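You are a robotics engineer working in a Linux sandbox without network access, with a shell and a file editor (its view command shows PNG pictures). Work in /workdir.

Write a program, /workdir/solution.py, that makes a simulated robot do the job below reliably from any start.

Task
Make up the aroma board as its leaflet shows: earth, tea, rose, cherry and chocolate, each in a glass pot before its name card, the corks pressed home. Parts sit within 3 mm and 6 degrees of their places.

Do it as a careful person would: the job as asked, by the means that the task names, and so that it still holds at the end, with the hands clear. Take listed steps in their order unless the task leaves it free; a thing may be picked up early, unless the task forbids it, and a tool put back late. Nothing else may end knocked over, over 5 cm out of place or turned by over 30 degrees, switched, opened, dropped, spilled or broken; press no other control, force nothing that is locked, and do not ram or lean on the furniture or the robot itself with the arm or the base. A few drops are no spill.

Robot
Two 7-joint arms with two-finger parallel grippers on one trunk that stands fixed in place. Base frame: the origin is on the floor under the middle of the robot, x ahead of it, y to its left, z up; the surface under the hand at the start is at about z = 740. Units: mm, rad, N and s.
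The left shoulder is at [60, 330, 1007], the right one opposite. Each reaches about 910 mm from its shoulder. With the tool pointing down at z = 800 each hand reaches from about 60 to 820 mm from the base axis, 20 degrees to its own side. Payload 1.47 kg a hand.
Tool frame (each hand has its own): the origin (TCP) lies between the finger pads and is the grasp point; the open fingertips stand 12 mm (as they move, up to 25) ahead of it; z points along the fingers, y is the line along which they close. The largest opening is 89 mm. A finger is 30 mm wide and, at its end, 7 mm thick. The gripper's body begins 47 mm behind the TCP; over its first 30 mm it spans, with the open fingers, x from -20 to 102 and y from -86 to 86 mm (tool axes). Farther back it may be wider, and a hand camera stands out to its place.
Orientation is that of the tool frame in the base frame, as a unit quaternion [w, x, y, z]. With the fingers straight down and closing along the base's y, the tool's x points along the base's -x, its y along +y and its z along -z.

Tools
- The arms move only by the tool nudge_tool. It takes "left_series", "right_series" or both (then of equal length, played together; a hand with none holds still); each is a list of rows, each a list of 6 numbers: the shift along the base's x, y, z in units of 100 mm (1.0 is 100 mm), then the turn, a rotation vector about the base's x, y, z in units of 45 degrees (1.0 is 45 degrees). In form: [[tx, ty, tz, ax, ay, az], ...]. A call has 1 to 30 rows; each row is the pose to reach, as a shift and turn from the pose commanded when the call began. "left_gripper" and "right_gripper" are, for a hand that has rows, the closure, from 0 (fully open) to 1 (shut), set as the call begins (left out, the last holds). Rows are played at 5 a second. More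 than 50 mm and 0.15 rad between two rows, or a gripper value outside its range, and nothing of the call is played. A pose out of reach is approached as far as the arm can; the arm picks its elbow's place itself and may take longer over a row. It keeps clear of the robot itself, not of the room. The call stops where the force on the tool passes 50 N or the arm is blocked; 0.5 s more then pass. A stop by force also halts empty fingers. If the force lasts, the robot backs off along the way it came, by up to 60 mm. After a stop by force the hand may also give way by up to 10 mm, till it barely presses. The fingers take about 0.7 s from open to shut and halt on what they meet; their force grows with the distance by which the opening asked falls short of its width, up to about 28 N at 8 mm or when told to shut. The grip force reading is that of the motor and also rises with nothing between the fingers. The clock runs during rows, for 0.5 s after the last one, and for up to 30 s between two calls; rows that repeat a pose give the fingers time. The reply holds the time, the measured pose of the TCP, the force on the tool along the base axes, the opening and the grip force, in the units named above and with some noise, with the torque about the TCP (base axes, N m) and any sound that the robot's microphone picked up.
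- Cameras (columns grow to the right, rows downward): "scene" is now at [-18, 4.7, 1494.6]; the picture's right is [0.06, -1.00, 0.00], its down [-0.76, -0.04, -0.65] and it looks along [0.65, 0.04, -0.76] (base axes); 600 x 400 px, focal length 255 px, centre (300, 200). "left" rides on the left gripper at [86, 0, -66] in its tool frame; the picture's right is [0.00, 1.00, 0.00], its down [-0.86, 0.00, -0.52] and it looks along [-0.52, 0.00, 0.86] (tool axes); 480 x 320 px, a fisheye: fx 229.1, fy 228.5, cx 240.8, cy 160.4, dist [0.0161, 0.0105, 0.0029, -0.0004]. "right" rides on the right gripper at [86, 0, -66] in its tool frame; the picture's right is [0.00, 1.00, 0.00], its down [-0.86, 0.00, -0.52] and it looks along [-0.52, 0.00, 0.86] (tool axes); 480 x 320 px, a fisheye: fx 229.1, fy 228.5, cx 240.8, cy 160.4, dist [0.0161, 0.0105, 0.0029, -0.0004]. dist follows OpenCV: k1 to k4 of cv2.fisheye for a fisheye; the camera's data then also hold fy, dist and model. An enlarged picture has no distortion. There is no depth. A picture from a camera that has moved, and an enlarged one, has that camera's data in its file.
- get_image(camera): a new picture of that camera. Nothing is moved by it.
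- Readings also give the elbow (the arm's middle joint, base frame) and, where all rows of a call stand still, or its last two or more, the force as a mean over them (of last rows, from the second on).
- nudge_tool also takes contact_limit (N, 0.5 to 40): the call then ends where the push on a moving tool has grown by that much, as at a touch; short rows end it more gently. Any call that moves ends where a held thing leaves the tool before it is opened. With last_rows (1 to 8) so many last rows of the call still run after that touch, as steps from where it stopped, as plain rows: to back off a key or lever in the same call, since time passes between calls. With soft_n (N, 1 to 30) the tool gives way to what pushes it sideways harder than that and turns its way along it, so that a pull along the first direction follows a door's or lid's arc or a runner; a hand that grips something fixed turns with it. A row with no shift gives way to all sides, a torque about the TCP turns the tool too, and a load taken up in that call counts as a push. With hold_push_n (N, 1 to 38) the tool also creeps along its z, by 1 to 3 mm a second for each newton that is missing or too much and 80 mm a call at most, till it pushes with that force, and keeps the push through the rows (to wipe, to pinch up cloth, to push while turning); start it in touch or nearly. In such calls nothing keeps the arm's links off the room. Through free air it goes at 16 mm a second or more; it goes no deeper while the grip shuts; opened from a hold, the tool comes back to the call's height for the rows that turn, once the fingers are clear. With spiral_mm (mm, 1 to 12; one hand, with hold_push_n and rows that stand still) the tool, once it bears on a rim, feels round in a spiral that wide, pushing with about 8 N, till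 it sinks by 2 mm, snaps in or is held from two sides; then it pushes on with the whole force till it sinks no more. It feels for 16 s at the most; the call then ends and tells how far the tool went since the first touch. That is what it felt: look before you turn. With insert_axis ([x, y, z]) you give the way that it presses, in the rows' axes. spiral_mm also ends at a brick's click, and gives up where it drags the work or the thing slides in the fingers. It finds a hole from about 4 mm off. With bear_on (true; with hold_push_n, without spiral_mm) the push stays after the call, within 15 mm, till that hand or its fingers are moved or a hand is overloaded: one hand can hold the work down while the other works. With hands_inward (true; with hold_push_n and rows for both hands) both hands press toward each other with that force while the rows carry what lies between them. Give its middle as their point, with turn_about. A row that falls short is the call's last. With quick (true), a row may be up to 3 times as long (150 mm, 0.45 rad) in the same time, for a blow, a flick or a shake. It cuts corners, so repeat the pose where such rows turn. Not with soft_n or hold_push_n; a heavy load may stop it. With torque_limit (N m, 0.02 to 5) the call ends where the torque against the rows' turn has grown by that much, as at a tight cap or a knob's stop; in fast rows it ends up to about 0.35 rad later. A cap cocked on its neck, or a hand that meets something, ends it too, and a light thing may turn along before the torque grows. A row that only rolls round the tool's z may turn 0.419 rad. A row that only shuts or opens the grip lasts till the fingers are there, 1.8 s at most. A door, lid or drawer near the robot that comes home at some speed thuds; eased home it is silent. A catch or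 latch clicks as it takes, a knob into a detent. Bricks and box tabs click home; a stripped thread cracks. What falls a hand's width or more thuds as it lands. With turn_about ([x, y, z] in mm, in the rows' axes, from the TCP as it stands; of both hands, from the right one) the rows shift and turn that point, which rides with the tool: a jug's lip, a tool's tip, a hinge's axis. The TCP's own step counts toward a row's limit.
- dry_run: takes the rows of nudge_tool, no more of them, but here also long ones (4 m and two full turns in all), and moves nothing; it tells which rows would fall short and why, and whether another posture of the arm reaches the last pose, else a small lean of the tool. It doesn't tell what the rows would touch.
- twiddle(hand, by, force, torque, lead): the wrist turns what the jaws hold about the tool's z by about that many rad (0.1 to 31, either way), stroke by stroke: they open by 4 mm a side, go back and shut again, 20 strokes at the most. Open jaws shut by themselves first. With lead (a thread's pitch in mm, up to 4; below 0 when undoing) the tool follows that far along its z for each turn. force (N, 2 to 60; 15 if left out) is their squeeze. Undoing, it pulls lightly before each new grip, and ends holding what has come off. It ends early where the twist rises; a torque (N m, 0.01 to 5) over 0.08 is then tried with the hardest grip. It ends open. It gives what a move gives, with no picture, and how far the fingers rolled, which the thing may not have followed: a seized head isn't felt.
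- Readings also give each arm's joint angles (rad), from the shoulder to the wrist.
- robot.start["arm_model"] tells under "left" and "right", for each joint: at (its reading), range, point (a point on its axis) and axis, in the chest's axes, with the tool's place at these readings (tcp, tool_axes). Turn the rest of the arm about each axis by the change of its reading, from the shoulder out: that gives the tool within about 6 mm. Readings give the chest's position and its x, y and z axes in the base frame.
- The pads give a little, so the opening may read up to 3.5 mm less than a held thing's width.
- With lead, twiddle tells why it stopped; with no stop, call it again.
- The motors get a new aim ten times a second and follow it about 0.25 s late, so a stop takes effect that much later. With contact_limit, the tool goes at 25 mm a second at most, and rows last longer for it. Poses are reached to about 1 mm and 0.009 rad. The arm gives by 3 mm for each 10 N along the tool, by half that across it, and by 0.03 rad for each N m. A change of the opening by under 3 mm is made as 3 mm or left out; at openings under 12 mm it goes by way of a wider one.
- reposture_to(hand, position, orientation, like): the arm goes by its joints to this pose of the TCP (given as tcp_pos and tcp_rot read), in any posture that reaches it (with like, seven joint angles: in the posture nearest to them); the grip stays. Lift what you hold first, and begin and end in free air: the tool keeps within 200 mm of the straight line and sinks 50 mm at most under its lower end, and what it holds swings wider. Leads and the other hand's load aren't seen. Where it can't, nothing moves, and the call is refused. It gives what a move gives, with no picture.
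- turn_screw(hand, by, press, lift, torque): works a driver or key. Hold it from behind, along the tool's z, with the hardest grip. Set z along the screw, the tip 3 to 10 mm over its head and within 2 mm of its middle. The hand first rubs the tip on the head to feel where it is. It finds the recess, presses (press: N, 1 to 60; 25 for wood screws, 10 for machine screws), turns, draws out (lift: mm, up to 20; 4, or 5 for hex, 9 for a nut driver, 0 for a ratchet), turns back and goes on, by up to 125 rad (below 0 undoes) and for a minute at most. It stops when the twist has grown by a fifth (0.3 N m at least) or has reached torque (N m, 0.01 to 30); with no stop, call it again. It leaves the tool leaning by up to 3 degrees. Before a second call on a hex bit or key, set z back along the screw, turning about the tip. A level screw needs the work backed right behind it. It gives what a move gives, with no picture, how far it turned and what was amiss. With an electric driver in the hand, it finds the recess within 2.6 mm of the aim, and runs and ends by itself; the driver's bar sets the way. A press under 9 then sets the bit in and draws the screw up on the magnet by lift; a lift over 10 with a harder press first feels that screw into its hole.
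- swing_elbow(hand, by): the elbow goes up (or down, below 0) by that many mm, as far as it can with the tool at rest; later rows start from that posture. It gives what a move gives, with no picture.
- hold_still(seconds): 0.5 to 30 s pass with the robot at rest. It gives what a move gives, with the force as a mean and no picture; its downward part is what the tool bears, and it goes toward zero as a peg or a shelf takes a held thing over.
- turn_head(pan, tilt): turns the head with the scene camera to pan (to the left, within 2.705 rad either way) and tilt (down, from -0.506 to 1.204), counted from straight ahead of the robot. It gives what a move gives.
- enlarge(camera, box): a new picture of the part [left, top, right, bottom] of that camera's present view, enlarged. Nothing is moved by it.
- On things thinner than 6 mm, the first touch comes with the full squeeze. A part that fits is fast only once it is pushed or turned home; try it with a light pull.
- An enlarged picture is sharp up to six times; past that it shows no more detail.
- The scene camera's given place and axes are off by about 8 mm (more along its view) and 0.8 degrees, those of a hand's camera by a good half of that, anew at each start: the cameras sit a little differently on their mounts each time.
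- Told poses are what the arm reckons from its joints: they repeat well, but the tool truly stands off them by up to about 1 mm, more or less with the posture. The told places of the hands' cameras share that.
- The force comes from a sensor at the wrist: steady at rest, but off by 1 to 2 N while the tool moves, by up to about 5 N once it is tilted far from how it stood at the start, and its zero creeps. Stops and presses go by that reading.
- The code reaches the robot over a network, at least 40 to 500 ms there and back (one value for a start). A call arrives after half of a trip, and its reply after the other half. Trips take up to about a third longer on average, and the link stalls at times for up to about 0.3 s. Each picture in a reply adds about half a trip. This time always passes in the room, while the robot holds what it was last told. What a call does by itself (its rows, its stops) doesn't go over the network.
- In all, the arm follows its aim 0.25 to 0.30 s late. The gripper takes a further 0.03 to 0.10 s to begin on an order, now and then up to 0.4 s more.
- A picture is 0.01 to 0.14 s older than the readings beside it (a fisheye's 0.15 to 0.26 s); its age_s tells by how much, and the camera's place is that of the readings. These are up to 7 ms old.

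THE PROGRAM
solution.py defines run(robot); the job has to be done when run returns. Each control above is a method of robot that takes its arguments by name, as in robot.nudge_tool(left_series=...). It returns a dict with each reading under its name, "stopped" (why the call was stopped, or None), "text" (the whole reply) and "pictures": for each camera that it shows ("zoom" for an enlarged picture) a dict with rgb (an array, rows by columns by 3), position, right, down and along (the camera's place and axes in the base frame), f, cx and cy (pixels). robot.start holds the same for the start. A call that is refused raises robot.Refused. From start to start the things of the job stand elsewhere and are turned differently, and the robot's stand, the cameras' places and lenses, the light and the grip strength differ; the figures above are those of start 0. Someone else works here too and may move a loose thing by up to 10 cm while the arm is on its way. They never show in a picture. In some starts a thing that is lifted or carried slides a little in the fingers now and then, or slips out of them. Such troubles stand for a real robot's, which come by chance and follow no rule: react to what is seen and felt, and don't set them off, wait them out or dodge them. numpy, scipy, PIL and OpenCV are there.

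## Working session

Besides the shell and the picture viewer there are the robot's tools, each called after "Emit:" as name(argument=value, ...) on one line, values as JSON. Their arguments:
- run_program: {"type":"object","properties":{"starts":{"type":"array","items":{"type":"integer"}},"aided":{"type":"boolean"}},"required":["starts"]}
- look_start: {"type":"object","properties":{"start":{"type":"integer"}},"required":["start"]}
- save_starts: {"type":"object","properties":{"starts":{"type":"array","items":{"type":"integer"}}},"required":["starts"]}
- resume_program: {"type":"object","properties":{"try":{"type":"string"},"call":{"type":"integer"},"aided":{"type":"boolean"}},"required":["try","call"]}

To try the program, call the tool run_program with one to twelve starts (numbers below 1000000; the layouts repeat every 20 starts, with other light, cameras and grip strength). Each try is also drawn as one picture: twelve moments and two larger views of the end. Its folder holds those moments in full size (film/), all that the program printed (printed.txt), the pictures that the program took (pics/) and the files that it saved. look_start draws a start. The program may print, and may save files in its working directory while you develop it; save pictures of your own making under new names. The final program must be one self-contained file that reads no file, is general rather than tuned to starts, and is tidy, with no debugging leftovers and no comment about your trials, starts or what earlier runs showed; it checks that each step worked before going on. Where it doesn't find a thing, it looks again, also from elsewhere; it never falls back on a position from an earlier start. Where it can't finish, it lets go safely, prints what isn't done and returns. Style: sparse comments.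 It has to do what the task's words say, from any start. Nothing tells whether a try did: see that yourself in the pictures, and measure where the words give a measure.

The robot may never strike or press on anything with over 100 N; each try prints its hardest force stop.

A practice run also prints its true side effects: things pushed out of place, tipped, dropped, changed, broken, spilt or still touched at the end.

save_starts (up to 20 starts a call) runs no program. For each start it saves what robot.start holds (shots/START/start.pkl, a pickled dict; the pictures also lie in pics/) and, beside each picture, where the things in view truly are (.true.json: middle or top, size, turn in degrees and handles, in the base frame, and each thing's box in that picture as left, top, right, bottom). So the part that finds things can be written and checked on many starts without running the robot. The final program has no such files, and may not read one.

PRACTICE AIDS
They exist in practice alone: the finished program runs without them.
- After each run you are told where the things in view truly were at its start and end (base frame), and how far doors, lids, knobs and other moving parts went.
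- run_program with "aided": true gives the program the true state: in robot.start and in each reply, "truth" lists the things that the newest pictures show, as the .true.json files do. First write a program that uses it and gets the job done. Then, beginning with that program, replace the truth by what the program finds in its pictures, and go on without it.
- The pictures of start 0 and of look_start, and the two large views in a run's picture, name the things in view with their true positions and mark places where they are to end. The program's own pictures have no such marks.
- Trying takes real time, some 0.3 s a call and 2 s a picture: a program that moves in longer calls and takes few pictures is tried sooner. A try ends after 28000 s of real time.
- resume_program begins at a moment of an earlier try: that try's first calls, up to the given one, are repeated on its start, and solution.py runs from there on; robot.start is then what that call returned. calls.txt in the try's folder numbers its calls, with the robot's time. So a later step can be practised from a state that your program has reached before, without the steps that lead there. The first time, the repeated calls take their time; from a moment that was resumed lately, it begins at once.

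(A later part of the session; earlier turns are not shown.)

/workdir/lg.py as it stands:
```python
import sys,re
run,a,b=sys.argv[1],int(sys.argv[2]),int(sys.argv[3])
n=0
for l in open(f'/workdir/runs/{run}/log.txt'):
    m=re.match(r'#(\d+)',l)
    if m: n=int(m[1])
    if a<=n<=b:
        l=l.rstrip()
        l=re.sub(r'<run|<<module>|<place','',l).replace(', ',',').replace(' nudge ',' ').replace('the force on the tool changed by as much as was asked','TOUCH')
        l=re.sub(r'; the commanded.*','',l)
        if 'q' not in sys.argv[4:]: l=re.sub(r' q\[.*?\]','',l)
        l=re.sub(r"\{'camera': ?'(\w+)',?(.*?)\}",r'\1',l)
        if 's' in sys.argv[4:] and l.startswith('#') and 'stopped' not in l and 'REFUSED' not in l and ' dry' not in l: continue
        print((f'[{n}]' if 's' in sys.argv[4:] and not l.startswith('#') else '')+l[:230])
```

Emit:
run_program(starts=[0,9,7], aided=true)

```text
start 0: the program ran to its end; ended at 1357 s after 430 calls; force stops 0; side effects: none; picture: runs/013_start0/film.png
truly, at the start (base frame, mm): small glass pot middle [493.0, 110.0, 776.0], turned -105.0 degrees; earth clod middle [510.0, 14.0, 761.0], turned -58.0 degrees; earth name card middle [756.0, 50.0, 790.0], turned -90.0 degrees; small glass pot middle [596.0, 336.0, 776.0], turned 120.0 degrees; pressed tea ball middle [494.0, 326.0, 760.0], turned 100.0 degrees; tea name card middle [756.0, -110.0, 790.0], turned -90.0 degrees; small glass pot middle [679.0, 406.0, 776.0], turned -26.0 degrees; dried rose bud middle [517.0, -129.0, 763.0], turned 127.0 degrees; rose name card middle [756.0, 210.0, 790.0], turned -90.0 degrees; small glass pot middle [796.0, 312.0, 776.0], turned 30.0 degrees; cherry middle [416.0, 235.0, 751.0],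 turned -69.0 degrees; cherry name card middle [756.0, -30.0, 790.0], turned -90.0 degrees; small glass pot middle [509.0, 407.0, 776.0], turned -73.0 degrees; chocolate praline middle [464.0, -32.0, 749.0], turned -158.0 degrees; chocolate name card middle [756.0, 130.0, 790.0], turned -90.0 degrees; wide cork stopper middle [542.0, -364.0, 752.0], turned 158.0 degrees
truly, at the end (base frame, mm): small glass pot middle [493.0, 110.0, 776.0], turned -105.0 degrees; earth clod middle [510.0, 14.0, 761.0], turned -58.0 degrees; earth name card middle [756.0, 54.0, 790.0], turned -90.0 degrees; small glass pot middle [596.0, 336.0, 776.0], turned 120.0 degrees; pressed tea ball middle [494.0, 326.0, 760.0], turned 100.0 degrees; tea name card middle [752.0, -110.0, 790.0], turned -90.0 degrees; small glass pot middle [679.0, 406.0, 776.0], turned -26.0 degrees; dried rose bud middle [517.0, -129.0, 763.0], turned 127.0 degrees; rose name card middle [665.0, 50.0, 802.0], turned -90.0 degrees; small glass pot middle [796.0, 312.0, 776.0], turned 30.0 degrees; cherry middle [416.0, 235.0, 751.0], turned -69.0 degrees; cherry name card middle [686.0, -24.0, 790.0], turned -90.0 degrees; small glass pot middle [509.0, 407.0, 776.0], turned -73.0 degrees; chocolate praline middle [464.0, -32.0, 749.0], turned -158.0 degrees; chocolate name card middle [709.0, 131.0, 769.0], turned -90.0 degrees; wide cork stopper middle [542.0, -364.0, 752.0], turned 158.0 degrees
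earth card: the card has slipped out
earth card: the card isn't where it was
earth card: the card isn't where it was
earth card: the card isn't where it was
earth card: the card isn't where it was
earth card: the card isn't where it was
earth card: the card isn't where it was
tea card: the card has slipped out
tea card: none is within reach
rose card: the card has slipped out
cherry card: the card has slipped out
cherry card: none is within reach
chocolate card: the card has slipped out
chocolate card: the card isn't where it was
chocolate card: the card isn't where it was
chocolate card: the card isn't where it was
Not done: earth card, tea card, cherry card, chocolate card, earth pot, tea pot, rose pot, cherry pot, chocolate pot, earth aroma, tea aroma, rose aroma, cherry aroma, chocolate aroma, earth cork, tea cork, rose cork, cherry cork, chocolate cork
    rgb = view.sample(view.rgb, points[self.beyond_board(points) > 15]) + 1
          ~~~~~~~~~~~^^^^^^^^^^^^^^^^^^^^^^^^^^^^^^^^^^^^^^^^^^^^^^^^^^
  File "solution.py", line 175, in sample
    return lookup(image, self.project(points), outside)
  File "solution.py", line 238, in lookup
    values = cv2.remap(image, padded, None, how, borderValue=outside)
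cv2.error: OpenCV(4.12.0) /io/opencv/modules/imgproc/src/imgwarp.cpp:1703: error: (-215:Assertion failed) !_map1.empty() in function 'remap'


calls 430 t 1357.3 cpu 775

start 9: the program ran to its end; ended at 1363 s after 456 calls; force stops 0; side effects: none; picture: runs/013_start9/film.png
truly, at the start (base frame, mm): small glass pot middle [496.0, 0.0, 776.0], turned 23.0 degrees; earth clod middle [533.0, -99.0, 761.0], turned -136.0 degrees; earth name card middle [756.0, -200.0, 790.0], turned -90.0 degrees; small glass pot middle [749.0, 134.0, 776.0], turned 36.0 degrees; pressed tea ball middle [484.0, -113.0, 760.0], turned -100.0 degrees; tea name card middle [756.0, -360.0, 790.0], turned -90.0 degrees; small glass pot middle [667.0, 38.0, 776.0], turned -165.0 degrees; dried rose bud middle [438.0, -115.0, 753.0], turned 55.0 degrees; rose name card middle [756.0, -40.0, 790.0], turned -90.0 degrees; small glass pot middle [510.0, 183.0, 776.0], turned 180.0 degrees; cherry middle [480.0, -453.0, 761.0], turned 97.0 degrees; cherry name card middle [756.0, -280.0, 790.0], turned -90.0 degrees; small glass pot middle [767.0, 47.0, 776.0], turned 128.0 degrees; chocolate praline middle [492.0, -539.0, 759.0], turned -130.0 degrees; chocolate name card middle [756.0, -120.0, 790.0], turned -90.0 degrees; wide cork stopper middle [430.0, -175.0, 752.0], turned -88.0 degrees
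truly, at the end (base frame, mm): small glass pot middle [496.0, 0.0, 776.0], turned 23.0 degrees; earth clod middle [533.0, -99.0, 761.0], turned -136.0 degrees; earth name card middle [665.0, -56.0, 802.0], turned -90.0 degrees; small glass pot middle [749.0, 134.0, 776.0], turned 36.0 degrees; pressed tea ball middle [484.0, -113.0, 760.0], turned -100.0 degrees; tea name card middle [709.0, -358.0, 769.0], turned -90.0 degrees; small glass pot middle [667.0, 38.0, 776.0], turned -165.0 degrees; dried rose bud middle [438.0, -115.0, 753.0], turned 55.0 degrees; rose name card middle [741.0, -35.0, 763.0], turned -90.0 degrees; small glass pot middle [510.0, 183.0, 776.0], turned 180.0 degrees; cherry middle [480.0, -453.0, 761.0], turned 97.0 degrees; cherry name card middle [697.0, -275.0, 773.0], turned -93.0 degrees; small glass pot middle [767.0, 47.0, 776.0], turned 128.0 degrees; chocolate praline middle [492.0, -539.0, 759.0], turned -130.0 degrees; chocolate name card middle [729.0, -138.0, 760.0], turned 27.0 degrees; wide cork stopper middle [430.0, -175.0, 752.0], turned -88.0 degrees
earth card: the card has slipped out
earth card: the card isn't where it was
earth card: the card isn't where it was
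earth card: the card isn't where it was
earth card: the card isn't where it was
earth card: the card isn't where it was
tea card: the card has slipped out
tea card: the right hand can't take the card there
tea card: none is within reach
rose card: the card has slipped out
rose card: the card has moved
rose card: the card has moved
rose card: the card has moved
rose card: the card has moved
rose card: the card has moved
rose card: the card has moved
cherry card: the card has slipped out
cherry card: none is within reach
chocolate card: the card has slipped out
chocolate card: the card isn't where it was
Not done: tea card, rose card, cherry card, chocolate card, earth pot, tea pot, rose pot, cherry pot, chocolate pot, earth aroma, tea aroma, rose aroma, cherry aroma, chocolate aroma, earth cork, tea cork, rose cork, cherry cork, chocolate cork
    rgb = view.sample(view.rgb, points[self.beyond_board(points) > 15]) + 1
          ~~~~~~~~~~~^^^^^^^^^^^^^^^^^^^^^^^^^^^^^^^^^^^^^^^^^^^^^^^^^^
  File "solution.py", line 175, in sample
    return lookup(image, self.project(points), outside)
  File "solution.py", line 238, in lookup
    values = cv2.remap(image, padded, None, how, borderValue=outside)
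cv2.error: OpenCV(4.12.0) /io/opencv/modules/imgproc/src/imgwarp.cpp:1703: error: (-215:Assertion failed) !_map1.empty() in function 'remap'


calls 456 t 1362.7 cpu 773

start 7: the program ran to its end; ended at 2381 s after 775 calls; force stops 0; side effects: none; picture: runs/013_start7/film.png
truly, at the start (base frame, mm): small glass pot middle [486.0, 365.0, 776.0], turned 11.0 degrees; earth clod middle [435.0, -78.0, 751.0], turned 21.0 degrees; earth name card middle [756.0, 100.0, 790.0], turned -90.0 degrees; small glass pot middle [779.0, 354.0, 776.0], turned 164.0 degrees; pressed tea ball middle [494.0, 281.0, 760.0], turned 113.0 degrees; tea name card middle [756.0, -60.0, 790.0], turned -90.0 degrees; small glass pot middle [678.0, 414.0, 776.0], turned 83.0 degrees; dried rose bud middle [486.0, 217.0, 763.0], turned 147.0 degrees; rose name card middle [756.0, 260.0, 790.0], turned -90.0 degrees; small glass pot middle [654.0, 504.0, 771.0], turned -10.0 degrees; cherry middle [544.0, 13.0, 761.0], turned -161.0 degrees; cherry name card middle [756.0, 20.0, 790.0], turned -90.0 degrees; small glass pot middle [754.0, 429.0, 776.0], turned -42.0 degrees; chocolate praline middle [430.0, 242.0, 749.0], turned -85.0 degrees; chocolate name card middle [756.0, 180.0, 790.0], turned -90.0 degrees; wide cork stopper middle [440.0, -14.0, 752.0], turned 16.0 degrees
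truly, at the end (base frame, mm): small glass pot middle [486.0, 365.0, 776.0], turned 11.0 degrees; earth clod middle [435.0, -78.0, 751.0], turned 21.0 degrees; earth name card middle [667.0, 244.0, 802.0], turned -89.0 degrees; small glass pot middle [779.0, 354.0, 776.0], turned 164.0 degrees; pressed tea ball middle [494.0, 281.0, 760.0], turned 113.0 degrees; tea name card middle [732.0, 82.0, 761.0], turned 78.0 degrees; small glass pot middle [678.0, 414.0, 776.0], turned 83.0 degrees; dried rose bud middle [485.0, 239.0, 761.0], turned -171.0 degrees; rose name card middle [669.0, 100.0, 802.0], turned -89.0 degrees; small glass pot middle [654.0, 504.0, 771.0], turned -10.0 degrees; cherry middle [521.0, -65.0, 761.0], turned -177.0 degrees; cherry name card middle [735.0, 23.0, 790.0], turned -89.0 degrees; small glass pot middle [754.0, 429.0, 776.0], turned -42.0 degrees; chocolate praline middle [430.0, 242.0, 749.0], turned -85.0 degrees; chocolate name card middle [742.0, 148.0, 790.0], turned -89.0 degrees; wide cork stopper middle [440.0, -14.0, 752.0], turned 16.0 degrees
earth card: the card has slipped out
tea card: the card has slipped out
tea card: none is within reach
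rose card: the card has slipped out
rose card: the card has slipped out
rose card: the card is not between the fingers
cherry card: the card has slipped out
cherry card: the card isn't where it was
cherry card: the card isn't where it was
cherry card: the card isn't where it was
cherry card: the card isn't where it was
cherry card: the card isn't where it was
cherry card: the card isn't where it was
chocolate card: the card has slipped out
chocolate card: none is within reach
tea card: none is within reach
cherry card: the card isn't where it was
cherry card: the card isn't where it was
cherry card: the card isn't where it was
cherry card: the card isn't where it was
cherry card: the card isn't where it was
cherry card: the card isn't where it was
cherry card: the card isn't where it was
chocolate card: the card isn't where it was
chocolate card: none is within reach
The aroma board is made up.
calls 775 t 2315.2 cpu 1415
```

```bash
cd /workdir; for s in 0 9 7; do echo == $s; python lg.py 013_start$s 45 800 s | grep -v '^      \(pot\|aroma\|cork\)' | grep 'DROP\|!!\|\* spot\|\* confirm\|\* fetch\|seated\|choose.*cost' | cut -c1-190 | awk '{k=$0; sub(/^\[[0-9]+\]/,"",k); if(!(k in seen)){print}; seen[k]=1}' | head -48; done
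```

```text
== 0
[48]  * choose ==== card 0 card:earth@[754.6,49.6,789.5] rot[0.1,0.1,0.3] s1.00 q0.94 left cost0.4 aside=False
[51]  * spot card:earth@[757.3,50.0,788.4] rot[-0.0,-0.1,-0.1] s1.00 q1.02 TRUE d[1.3,0.0,-1.6] tilt0 yaw-90.0
[54]  * confirm card:earth@[757.1,50.5,789.3] rot[0.1,0.2,0.0] s1.00 q1.02 TRUE d[1.1,0.5,-0.7] tilt0 yaw-90.0
[58]  * fetch cost0.7 width50.0 head0 aside=False L35 load card:earth@[-21.9,-0.0,31.0] rot[171.7,-0.0,54.1] s1.00 q1.02
[58]  * DROP at card:earth@[756.8,50.1,808.8] rot[-0.1,0.2,-0.0] s1.00 q1.02
[60]!! earth card: the card has slipped out
[74]  * choose ==== card 0 card:earth@[457.8,-107.9,774.8] rot[0.5,146.9,-1.1] s0.71 q0.77 right cost23.5 aside=True
[77]!! earth card: the card isn't where it was
[91]  * choose ==== card 0 card:earth@[458.9,373.4,774.8] rot[-0.3,146.5,-0.0] s0.93 q0.87 left cost25.3 aside=True
[108]  * choose ==== card 0 card:earth@[458.9,373.5,774.8] rot[-0.4,146.5,0.1] s0.93 q0.87 left cost25.3 aside=True
[119]  * choose ==== card 0 card:earth@[458.9,373.9,774.8] rot[-0.8,146.4,1.5] s0.94 q0.86 left cost25.3 aside=True
[136]  * choose ==== card 0 card:earth@[458.9,374.1,774.8] rot[-1.1,146.4,2.2] s0.95 q0.86 left cost25.3 aside=True
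[153]  * choose ==== card 0 card:earth@[458.2,-86.3,774.8] rot[51.7,1.7,-172.1] s0.50 q0.77 left cost1.6 aside=False
[172]  * choose ==== card 1 card:tea@[754.2,-110.3,789.6] rot[-0.2,0.2,-1.5] s0.99 q0.90 right cost1.0 aside=False
[175]  * spot card:tea@[755.4,-110.0,788.8] rot[-0.0,0.9,0.0] s1.00 q0.95 TRUE d[-0.6,-0.0,-1.2] tilt0 yaw-90.0
[178]  * confirm card:tea@[755.2,-110.1,789.5] rot[0.0,0.0,-0.1] s1.00 q0.95 TRUE d[-0.8,-0.1,-0.5] tilt0 yaw-90.0
[182]  * fetch cost1.0 width50.0 head-0 aside=False L40 load card:tea@[-24.4,0.0,28.5] rot[169.1,-0.0,61.6] s1.00 q0.95
[182]  * DROP at card:tea@[755.1,-109.8,809.7] rot[0.1,0.1,0.0] s1.00 q0.95
[184]!! tea card: the card has slipped out
[248]!! tea card: none is within reach
[248]  * choose ==== card 2 card:rose@[756.8,210.4,789.3] rot[0.2,-0.0,0.5] s0.93 q0.91 left cost0.2 aside=False
[253]  * spot card:rose@[757.8,210.7,788.3] rot[0.0,-0.4,-0.0] s1.00 q1.01 TRUE d[1.8,0.7,-1.7] tilt0 yaw-90.0
[257]  * confirm card:rose@[756.8,210.0,789.3] rot[0.0,0.2,-0.0] s1.00 q1.01 TRUE d[0.8,-0.0,-0.7] tilt0 yaw-90.0
[261]  * fetch cost0.2 width50.0 head-0 aside=False L30 load card:rose@[-19.4,0.0,32.8] rot[173.9,-0.0,46.6] s1.00 q1.01
[264]  * DROP at card:rose@[718.7,152.0,851.8] rot[-0.1,0.3,-0.3] s1.00 q1.01
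[265]!! rose card: the card has slipped out
[272]  * choose ==== card 2 card:rose@[716.1,151.1,789.2] rot[0.2,-0.1,-0.6] s0.97 q0.62 left cost0.2 aside=False
[275]  * spot card:rose@[717.5,150.9,789.1] rot[-0.0,-1.0,0.0] s1.00 q0.98 TRUE d[1.5,-0.1,-0.9] tilt0 yaw-90.0
[279]  * confirm card:rose@[716.4,151.1,789.4] rot[-0.0,0.2,-0.2] s1.00 q0.98 TRUE d[0.4,0.1,-0.6] tilt0 yaw-90.0
[283]  * fetch cost0.2 width50.0 head-0 aside=False L30 load card:rose@[-18.7,0.0,32.4] rot[173.9,-0.0,46.6] s1.00 q0.98
[297]  * seen_seated card:rose@[665.9,49.3,800.4] rot[-0.0,0.4,0.3] s1.00 q0.00 off[0.1,-0.8,-1.2] TRUE d[0.9,-0.7,-1.6] tilt0 yaw-90.0
[297]  * choose ==== card 3 card:cherry@[754.4,-30.4,789.5] rot[-0.2,-0.1,0.0] s0.97 q0.96 right cost3.2 aside=False
[302]  * spot card:cherry@[755.1,-30.0,789.5] rot[-0.1,-0.0,-0.1] s1.00 q0.89 TRUE d[-0.9,-0.0,-0.5] tilt0 yaw-90.0
[306]  * confirm card:cherry@[755.4,-30.1,790.0] rot[-0.0,0.2,0.2] s1.00 q0.89 TRUE d[-0.6,-0.1,0.0] tilt0 yaw-90.0
[310]  * fetch cost3.2 width50.0 head0 aside=False L35 load card:cherry@[-22.6,0.0,30.7] rot[-171.7,-0.0,-54.1] s1.00 q0.89
[313]  * DROP at card:cherry@[687.4,-24.8,851.7] rot[0.0,-0.0,-0.1] s1.00 q0.89
[314]!! cherry card: the card has slipped out
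[376]!! cherry card: none is within reach
[376]  * choose ==== card 4 card:chocolate@[756.7,130.1,789.8] rot[0.1,0.1,0.0] s1.00 q1.03 left cost3.4 aside=False
[379]  * spot card:chocolate@[757.4,130.0,789.0] rot[0.0,0.2,-0.0] s1.00 q1.06 TRUE d[1.4,-0.0,-1.0] tilt0 yaw-90.0
[383]  * confirm card:chocolate@[756.7,130.0,790.0] rot[0.0,0.2,-0.0] s1.00 q1.06 TRUE d[0.7,-0.0,0.0] tilt0 yaw-90.0
[387]  * fetch cost3.4 width50.0 head-0 aside=False L40 load card:chocolate@[-24.3,0.0,28.5] rot[169.1,-0.0,61.6] s1.00 q1.06
[390]  * DROP at card:chocolate@[742.0,130.4,851.7] rot[0.1,0.3,-0.3] s1.00 q1.06
[391]!! chocolate card: the card has slipped out
[394]  * choose ==== card 4 card:chocolate@[556.3,181.7,785.4] rot[-50.1,-0.8,170.8] s0.62 q0.64 right cost2.3 aside=False
[399]!! chocolate card: the card isn't where it was
[404]  * choose ==== card 4 card:chocolate@[555.9,-23.8,785.5] rot[-49.1,-1.3,172.9] s0.70 q0.76 right cost2.1 aside=False
[412]  * choose ==== card 4 card:chocolate@[607.6,252.0,785.4] rot[-24.3,22.4,87.6] s0.59 q0.55 left cost5.2 aside=False
== 9
[48]  * choose ==== card 0 card:earth@[755.3,-199.2,790.0] rot[-0.1,0.0,-1.6] s0.97 q0.92 right cost0.2 aside=False
[51]  * spot card:earth@[756.1,-199.4,789.1] rot[-0.1,0.2,-0.4] s1.00 q0.99 TRUE d[0.1,0.6,-0.9] tilt0 yaw-90.0
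[55]  * confirm card:earth@[755.1,-199.6,789.9] rot[-0.1,0.2,-0.2] s1.00 q0.99 TRUE d[-0.9,0.4,-0.1] tilt0 yaw-90.0
[59]  * fetch cost0.2 width50.0 head-0 aside=False L30 load card:earth@[-18.7,-0.0,32.9] rot[173.9,-0.0,46.6] s1.00 q0.99
[62]  * DROP at card:earth@[693.9,-113.1,851.9] rot[-0.1,0.2,-0.0] s1.00 q0.99
[63]!! earth card: the card has slipped out
[70]  * choose ==== card 0 card:earth@[458.9,142.7,775.3] rot[-51.4,0.5,172.5] s0.93 q0.85 right cost1.8 aside=False
[73]!! earth card: the card isn't where it was
[89]  * choose ==== card 0 card:earth@[459.0,142.5,775.3] rot[-51.6,0.9,172.2] s0.90 q0.85 right cost1.8 aside=False
[102]  * choose ==== card 0 card:earth@[459.0,142.8,775.3] rot[51.7,0.0,-172.4] s0.94 q0.84 right cost1.8 aside=False
[115]  * choose ==== card 0 card:earth@[455.4,-30.4,775.3] rot[49.0,3.6,-163.2] s0.72 q0.63 left cost2.8 aside=False
[134]  * choose ==== card 0 card:earth@[459.0,71.9,775.3] rot[-51.6,1.9,172.2] s0.90 q0.76 right cost1.8 aside=False
[153]  * choose ==== card 0 card:earth@[697.0,-116.7,790.0] rot[0.3,-0.2,-0.3] s1.00 q0.89 right cost0.2 aside=False
[156]  * spot card:earth@[698.6,-116.3,789.4] rot[0.2,-0.9,0.3] s1.00 q0.99 TRUE d[0.6,0.7,-0.6] tilt2 yaw-90.0
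[159]  * confirm card:earth@[698.0,-116.7,790.0] rot[0.1,-0.1,0.2] s1.00 q0.99 TRUE d[-0.0,0.3,-0.0] tilt2 yaw-90.0
[163]  * fetch cost0.2 width50.0 head0 aside=False L30 load card:earth@[-19.0,-0.0,32.5] rot[173.9,-0.0,46.6] s1.00 q0.99
[177]  * seen_seated card:earth@[664.4,-55.1,802.5] rot[0.0,0.1,-0.1] s0.97 q0.00 off[-0.6,0.3,-0.0] TRUE d[-0.6,0.9,0.5] tilt0 yaw-90.0
[177]  * choose ==== card 1 card:tea@[754.8,-358.9,790.3] rot[-0.4,-0.2,-2.4] s0.89 q0.90 right cost2.6 aside=False
[181]  * spot card:tea@[755.6,-359.1,788.9] rot[-0.2,-0.1,0.1] s1.00 q1.02 TRUE d[-0.4,0.9,-1.1] tilt0 yaw-90.0
[184]  * confirm card:tea@[755.0,-359.3,790.8] rot[-0.1,0.2,0.3] s1.00 q1.02 TRUE d[-1.0,0.7,0.8] tilt0 yaw-90.0
[188]  * fetch cost2.5 width50.0 head0 aside=False L30 load card:tea@[-19.0,-0.0,32.5] rot[-173.9,-0.0,-46.6] s1.00 q1.02
[191]  * DROP at card:tea@[740.8,-359.0,852.4] rot[-0.3,-0.0,0.2] s1.00 q1.02
[192]!! tea card: the card has slipped out
[201]  * choose ==== card 1 card:tea@[710.7,-358.4,775.8] rot[88.1,0.2,-156.9] s0.81 q0.66 right cost40.4 aside=True
[204]  * spot card:tea@[708.7,-358.3,768.9] rot[-97.3,-0.1,151.1] s0.97 q0.58 TRUE d[-0.3,-0.3,-0.1] tilt64 yaw-90.0
[207]  * confirm card:tea@[708.6,-358.8,767.7] rot[95.4,-0.7,-152.2] s0.97 q0.58 TRUE d[-0.4,-0.8,-1.3] tilt64 yaw-90.0
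[207]!! tea card: the right hand can't take the card there
[266]!! tea card: none is within reach
[266]  * choose ==== card 2 card:rose@[756.9,-38.2,790.8] rot[0.5,0.0,-4.4] s0.55 q0.74 left cost22.0 aside=True
[271]  * spot card:rose@[756.0,-41.1,789.0] rot[-0.2,-0.6,0.1] s1.00 q0.96 TRUE d[0.0,-1.1,-1.0] tilt0 yaw-90.0
[274]  * confirm card:rose@[755.0,-41.1,790.8] rot[-0.0,0.1,0.7] s1.00 q0.96 TRUE d[-1.0,-1.1,0.8] tilt0 yaw-90.0
[278]  * fetch cost21.6 width50.0 head1 aside=True L40 load card:rose@[-23.9,0.0,29.3] rot[-169.1,-0.0,-61.6] s1.00 q0.96
[281]  * DROP at card:rose@[717.5,-36.4,897.5] rot[-0.1,6.6,0.7] s1.00 q0.96
[282]!! rose card: the card has slipped out
[291]  * choose ==== card 2 card:rose@[666.3,-179.1,818.6] rot[0.5,0.6,-0.5] s0.84 q0.59 right cost0.1 aside=False
[294]  * spot card:rose@[654.7,-138.8,812.3] rot[-50.2,2.8,172.4] s0.59 q0.52
[297]!! rose card: the card has moved
[297]  * choose ==== card 2 card:rose@[654.7,-138.8,812.3] rot[-50.2,2.8,172.4] s0.59 q0.52 right cost1.2 aside=False
[301]  * spot card:rose@[659.9,-136.8,819.0] rot[0.1,0.1,0.0] s0.83 q0.47
[304]  * choose ==== card 2 card:rose@[659.9,-136.8,819.0] rot[0.1,0.1,0.0] s0.83 q0.47 right cost0.1 aside=False
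[307]  * spot card:rose@[645.4,-214.8,813.9] rot[3.9,153.7,-1.7] s0.71 q0.66
[318]  * choose ==== card 2 card:rose@[657.0,-209.4,818.4] rot[0.0,-0.1,-0.4] s0.76 q0.50 right cost0.1 aside=False
[321]  * spot card:rose@[651.7,-278.6,813.7] rot[44.6,-2.4,-174.0] s0.50 q0.63
[324]  * choose ==== card 2 card:rose@[651.7,-278.6,813.7] rot[44.6,-2.4,-174.0] s0.50 q0.63 right cost1.3 aside=False
[327]  * spot card:rose@[659.0,-264.8,818.8] rot[0.1,0.0,-0.3] s0.85 q0.61
[330]  * choose ==== card 2 card:rose@[659.0,-264.8,818.8] rot[0.1,0.0,-0.3] s0.85 q0.61 right cost0.0 aside=False
[333]  * spot card:rose@[597.6,-325.5,791.6] rot[58.1,57.5,-77.6] s0.70 q0.46
[337]  * choose ==== card 3 card:cherry@[754.4,-278.5,791.3] rot[0.0,0.0,-0.8] s0.83 q0.77 right cost0.0 aside=False
== 7
[48]  * choose ==== card 0 card:earth@[756.6,99.6,790.0] rot[0.1,0.0,0.8] s0.97 q0.91 left cost0.3 aside=False
[51]  * spot card:earth@[755.0,98.3,788.4] rot[-0.2,0.1,-0.0] s1.00 q0.99 TRUE d[-1.0,-1.7,-1.6] tilt0 yaw-90.0
[54]  * confirm card:earth@[754.6,98.6,789.7] rot[-0.1,0.2,-0.1] s1.00 q0.99 TRUE d[-1.4,-1.4,-0.3] tilt0 yaw-90.0
[58]  * fetch cost0.4 width50.0 head-0 aside=False L35 load card:earth@[-21.4,0.0,29.8] rot[171.7,-0.0,54.1] s1.00 q0.99
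[60]  * DROP at card:earth@[754.5,99.2,838.2] rot[-0.1,0.2,-0.0] s1.00 q0.99
[61]!! earth card: the card has slipped out
[72]  * choose ==== card 0 card:earth@[761.6,99.9,790.0] rot[0.4,0.2,1.0] s0.97 q0.93 left cost0.3 aside=False
[75]  * spot card:earth@[758.6,98.4,790.1] rot[-0.1,1.9,-0.1] s1.00 q0.90 TRUE d[-0.4,-1.6,0.1] tilt4 yaw-90.0
[78]  * confirm card:earth@[759.8,98.3,789.9] rot[0.0,0.1,-0.8] s1.00 q0.90 TRUE d[0.8,-1.7,-0.1] tilt4 yaw-90.0
[82]  * fetch cost0.9 width50.0 head-1 aside=False L35 load card:earth@[-22.2,0.0,30.7] rot[-171.7,-0.0,-54.1] s1.00 q0.90
[97]  * seen_seated card:earth@[663.8,241.9,801.3] rot[-0.1,0.2,-0.4] s1.00 q0.00 off[-0.1,-0.5,0.3] TRUE d[-1.2,-1.1,-0.7] tilt0 yaw-90.0
[97]  * choose ==== card 1 card:tea@[756.0,-60.0,790.1] rot[-0.0,0.1,-0.7] s0.97 q0.90 left cost4.1 aside=False
[101]  * spot card:tea@[754.4,-61.9,788.7] rot[-0.2,0.3,0.1] s1.00 q0.86 TRUE d[-1.6,-1.9,-1.3] tilt0 yaw-90.0
[104]  * confirm card:tea@[754.6,-61.5,789.3] rot[-0.1,0.2,0.3] s1.00 q0.86 TRUE d[-1.4,-1.5,-0.7] tilt0 yaw-90.0
[108]  * fetch cost4.2 width50.0 head0 aside=False L35 load card:tea@[-21.6,0.0,30.6] rot[-171.7,-0.0,-54.1] s1.00 q0.86
[112]  * DROP at card:tea@[680.7,54.3,851.9] rot[-0.3,0.1,0.1] s1.00 q0.86
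[113]!! tea card: the card has slipped out
[125]  * seen_seated None
[184]!! tea card: none is within reach
[184]  * choose ==== card 2 card:rose@[755.0,259.5,789.3] rot[0.3,0.2,0.4] s0.94 q0.91 left cost0.1 aside=False
[189]  * spot card:rose@[756.6,258.6,787.9] rot[-0.2,-1.4,-0.1] s1.00 q0.97 TRUE d[0.6,-1.4,-2.1] tilt0 yaw-90.0
[193]  * confirm card:rose@[755.3,259.0,789.2] rot[-0.0,0.2,-0.3] s1.00 q0.97 TRUE d[-0.7,-1.0,-0.8] tilt0 yaw-90.0
[197]  * fetch cost0.2 width50.0 head-0 aside=False L30 load card:rose@[-19.1,0.0,32.8] rot[173.9,-0.0,46.6] s1.00 q0.97
[200]  * DROP at card:rose@[717.9,201.3,851.3] rot[0.3,0.3,-0.1] s1.00 q0.97
[201]!! rose card: the card has slipped out
[204]  * choose ==== card 2 card:rose@[714.6,198.0,789.3] rot[0.0,0.2,-0.0] s0.96 q0.86 left cost21.2 aside=True
[207]  * spot card:rose@[715.4,198.6,788.9] rot[0.3,-1.4,0.8] s1.00 q0.82 TRUE d[-0.6,-1.4,-1.1] tilt0 yaw-89.0
[212]  * confirm card:rose@[714.8,198.2,789.2] rot[-0.0,0.2,0.4] s1.00 q0.82 TRUE d[-1.2,-1.8,-0.8] tilt0 yaw-89.0
[216]  * fetch cost21.1 width50.0 head0 aside=True L25 load card:rose@[-16.1,0.0,34.2] rot[175.7,-0.0,39.0] s1.00 q0.82
[227]  * choose ==== card 2 card:rose@[667.2,103.9,816.9] rot[-0.0,0.0,0.2] s0.75 q0.62 left cost0.2 aside=False
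[230]  * spot card:rose@[597.6,34.6,783.5] rot[71.3,68.5,-67.3] s0.63 q0.61
[233]  * confirm card:rose@[599.3,43.4,780.6] rot[72.4,70.6,-67.2] s0.63 q0.61
[243]!! rose card: the card is not between the fingers
[244]  * choose ==== card 2 card:rose@[599.3,43.4,780.6] rot[72.4,70.6,-67.2] s0.63 q0.61 left cost7.2 aside=False
[247]  * spot card:rose@[508.2,171.4,751.7] rot[21.0,86.3,-18.1] s0.88 q0.61 TRUE d[-1.8,0.4,-0.3] tilt90 yaw-114.0
[250]  * confirm card:rose@[506.9,171.4,751.7] rot[19.6,86.1,-19.1] s0.88 q0.61 TRUE d[-3.1,0.4,-0.3] tilt90 yaw-114.0
[255]  * fetch cost3.4 width50.0 head-25 aside=False L76 load card:rose@[-15.1,-0.0,29.6] rot[-141.8,0.0,-110.8] s0.88 q0.61
[269]  * seen_seated card:rose@[667.9,98.7,800.6] rot[-0.1,0.1,1.0] s1.00 q0.00 off[0.3,0.3,-1.0] TRUE d[-1.1,-1.3,-1.4] tilt0 yaw-89.0
[269]  * choose ==== card 3 card:cherry@[754.5,17.8,789.1] rot[0.4,0.0,1.4] s0.85 q0.63 left cost3.3 aside=False
[273]  * spot card:cherry@[754.4,17.7,787.8] rot[-0.0,0.0,-0.1] s0.98 q1.02 TRUE d[-1.6,-1.3,-2.2] tilt0 yaw-90.0
[277]  * confirm card:cherry@[754.0,17.6,789.9] rot[-0.1,0.0,0.2] s0.98 q1.02 TRUE d[-2.0,-1.4,-0.1] tilt0 yaw-90.0
[281]  * fetch cost3.3 width50.0 head0 aside=False L35 load card:cherry@[-21.4,-0.0,30.3] rot[171.7,-0.0,54.1] s0.98 q1.02
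[284]  * DROP at card:cherry@[738.0,19.0,850.9] rot[-0.1,-0.0,0.1] s0.98 q1.02
[285]!! cherry card: the card has slipped out
[305]  * choose ==== card 3 card:cherry@[775.1,24.7,752.8] rot[-1.5,88.2,3.3] s0.77 q0.95 right cost28.3 aside=True
[308]!! cherry card: the card isn't where it was
[325]  * choose ==== card 3 card:cherry@[775.2,24.8,752.9] rot[-1.5,88.2,3.5] s0.77 q0.95 left cost28.6 aside=True
[340]  * choose ==== card 3 card:cherry@[775.3,24.7,752.8] rot[-1.1,88.4,3.6] s0.79 q0.96 left cost29.3 aside=True
```

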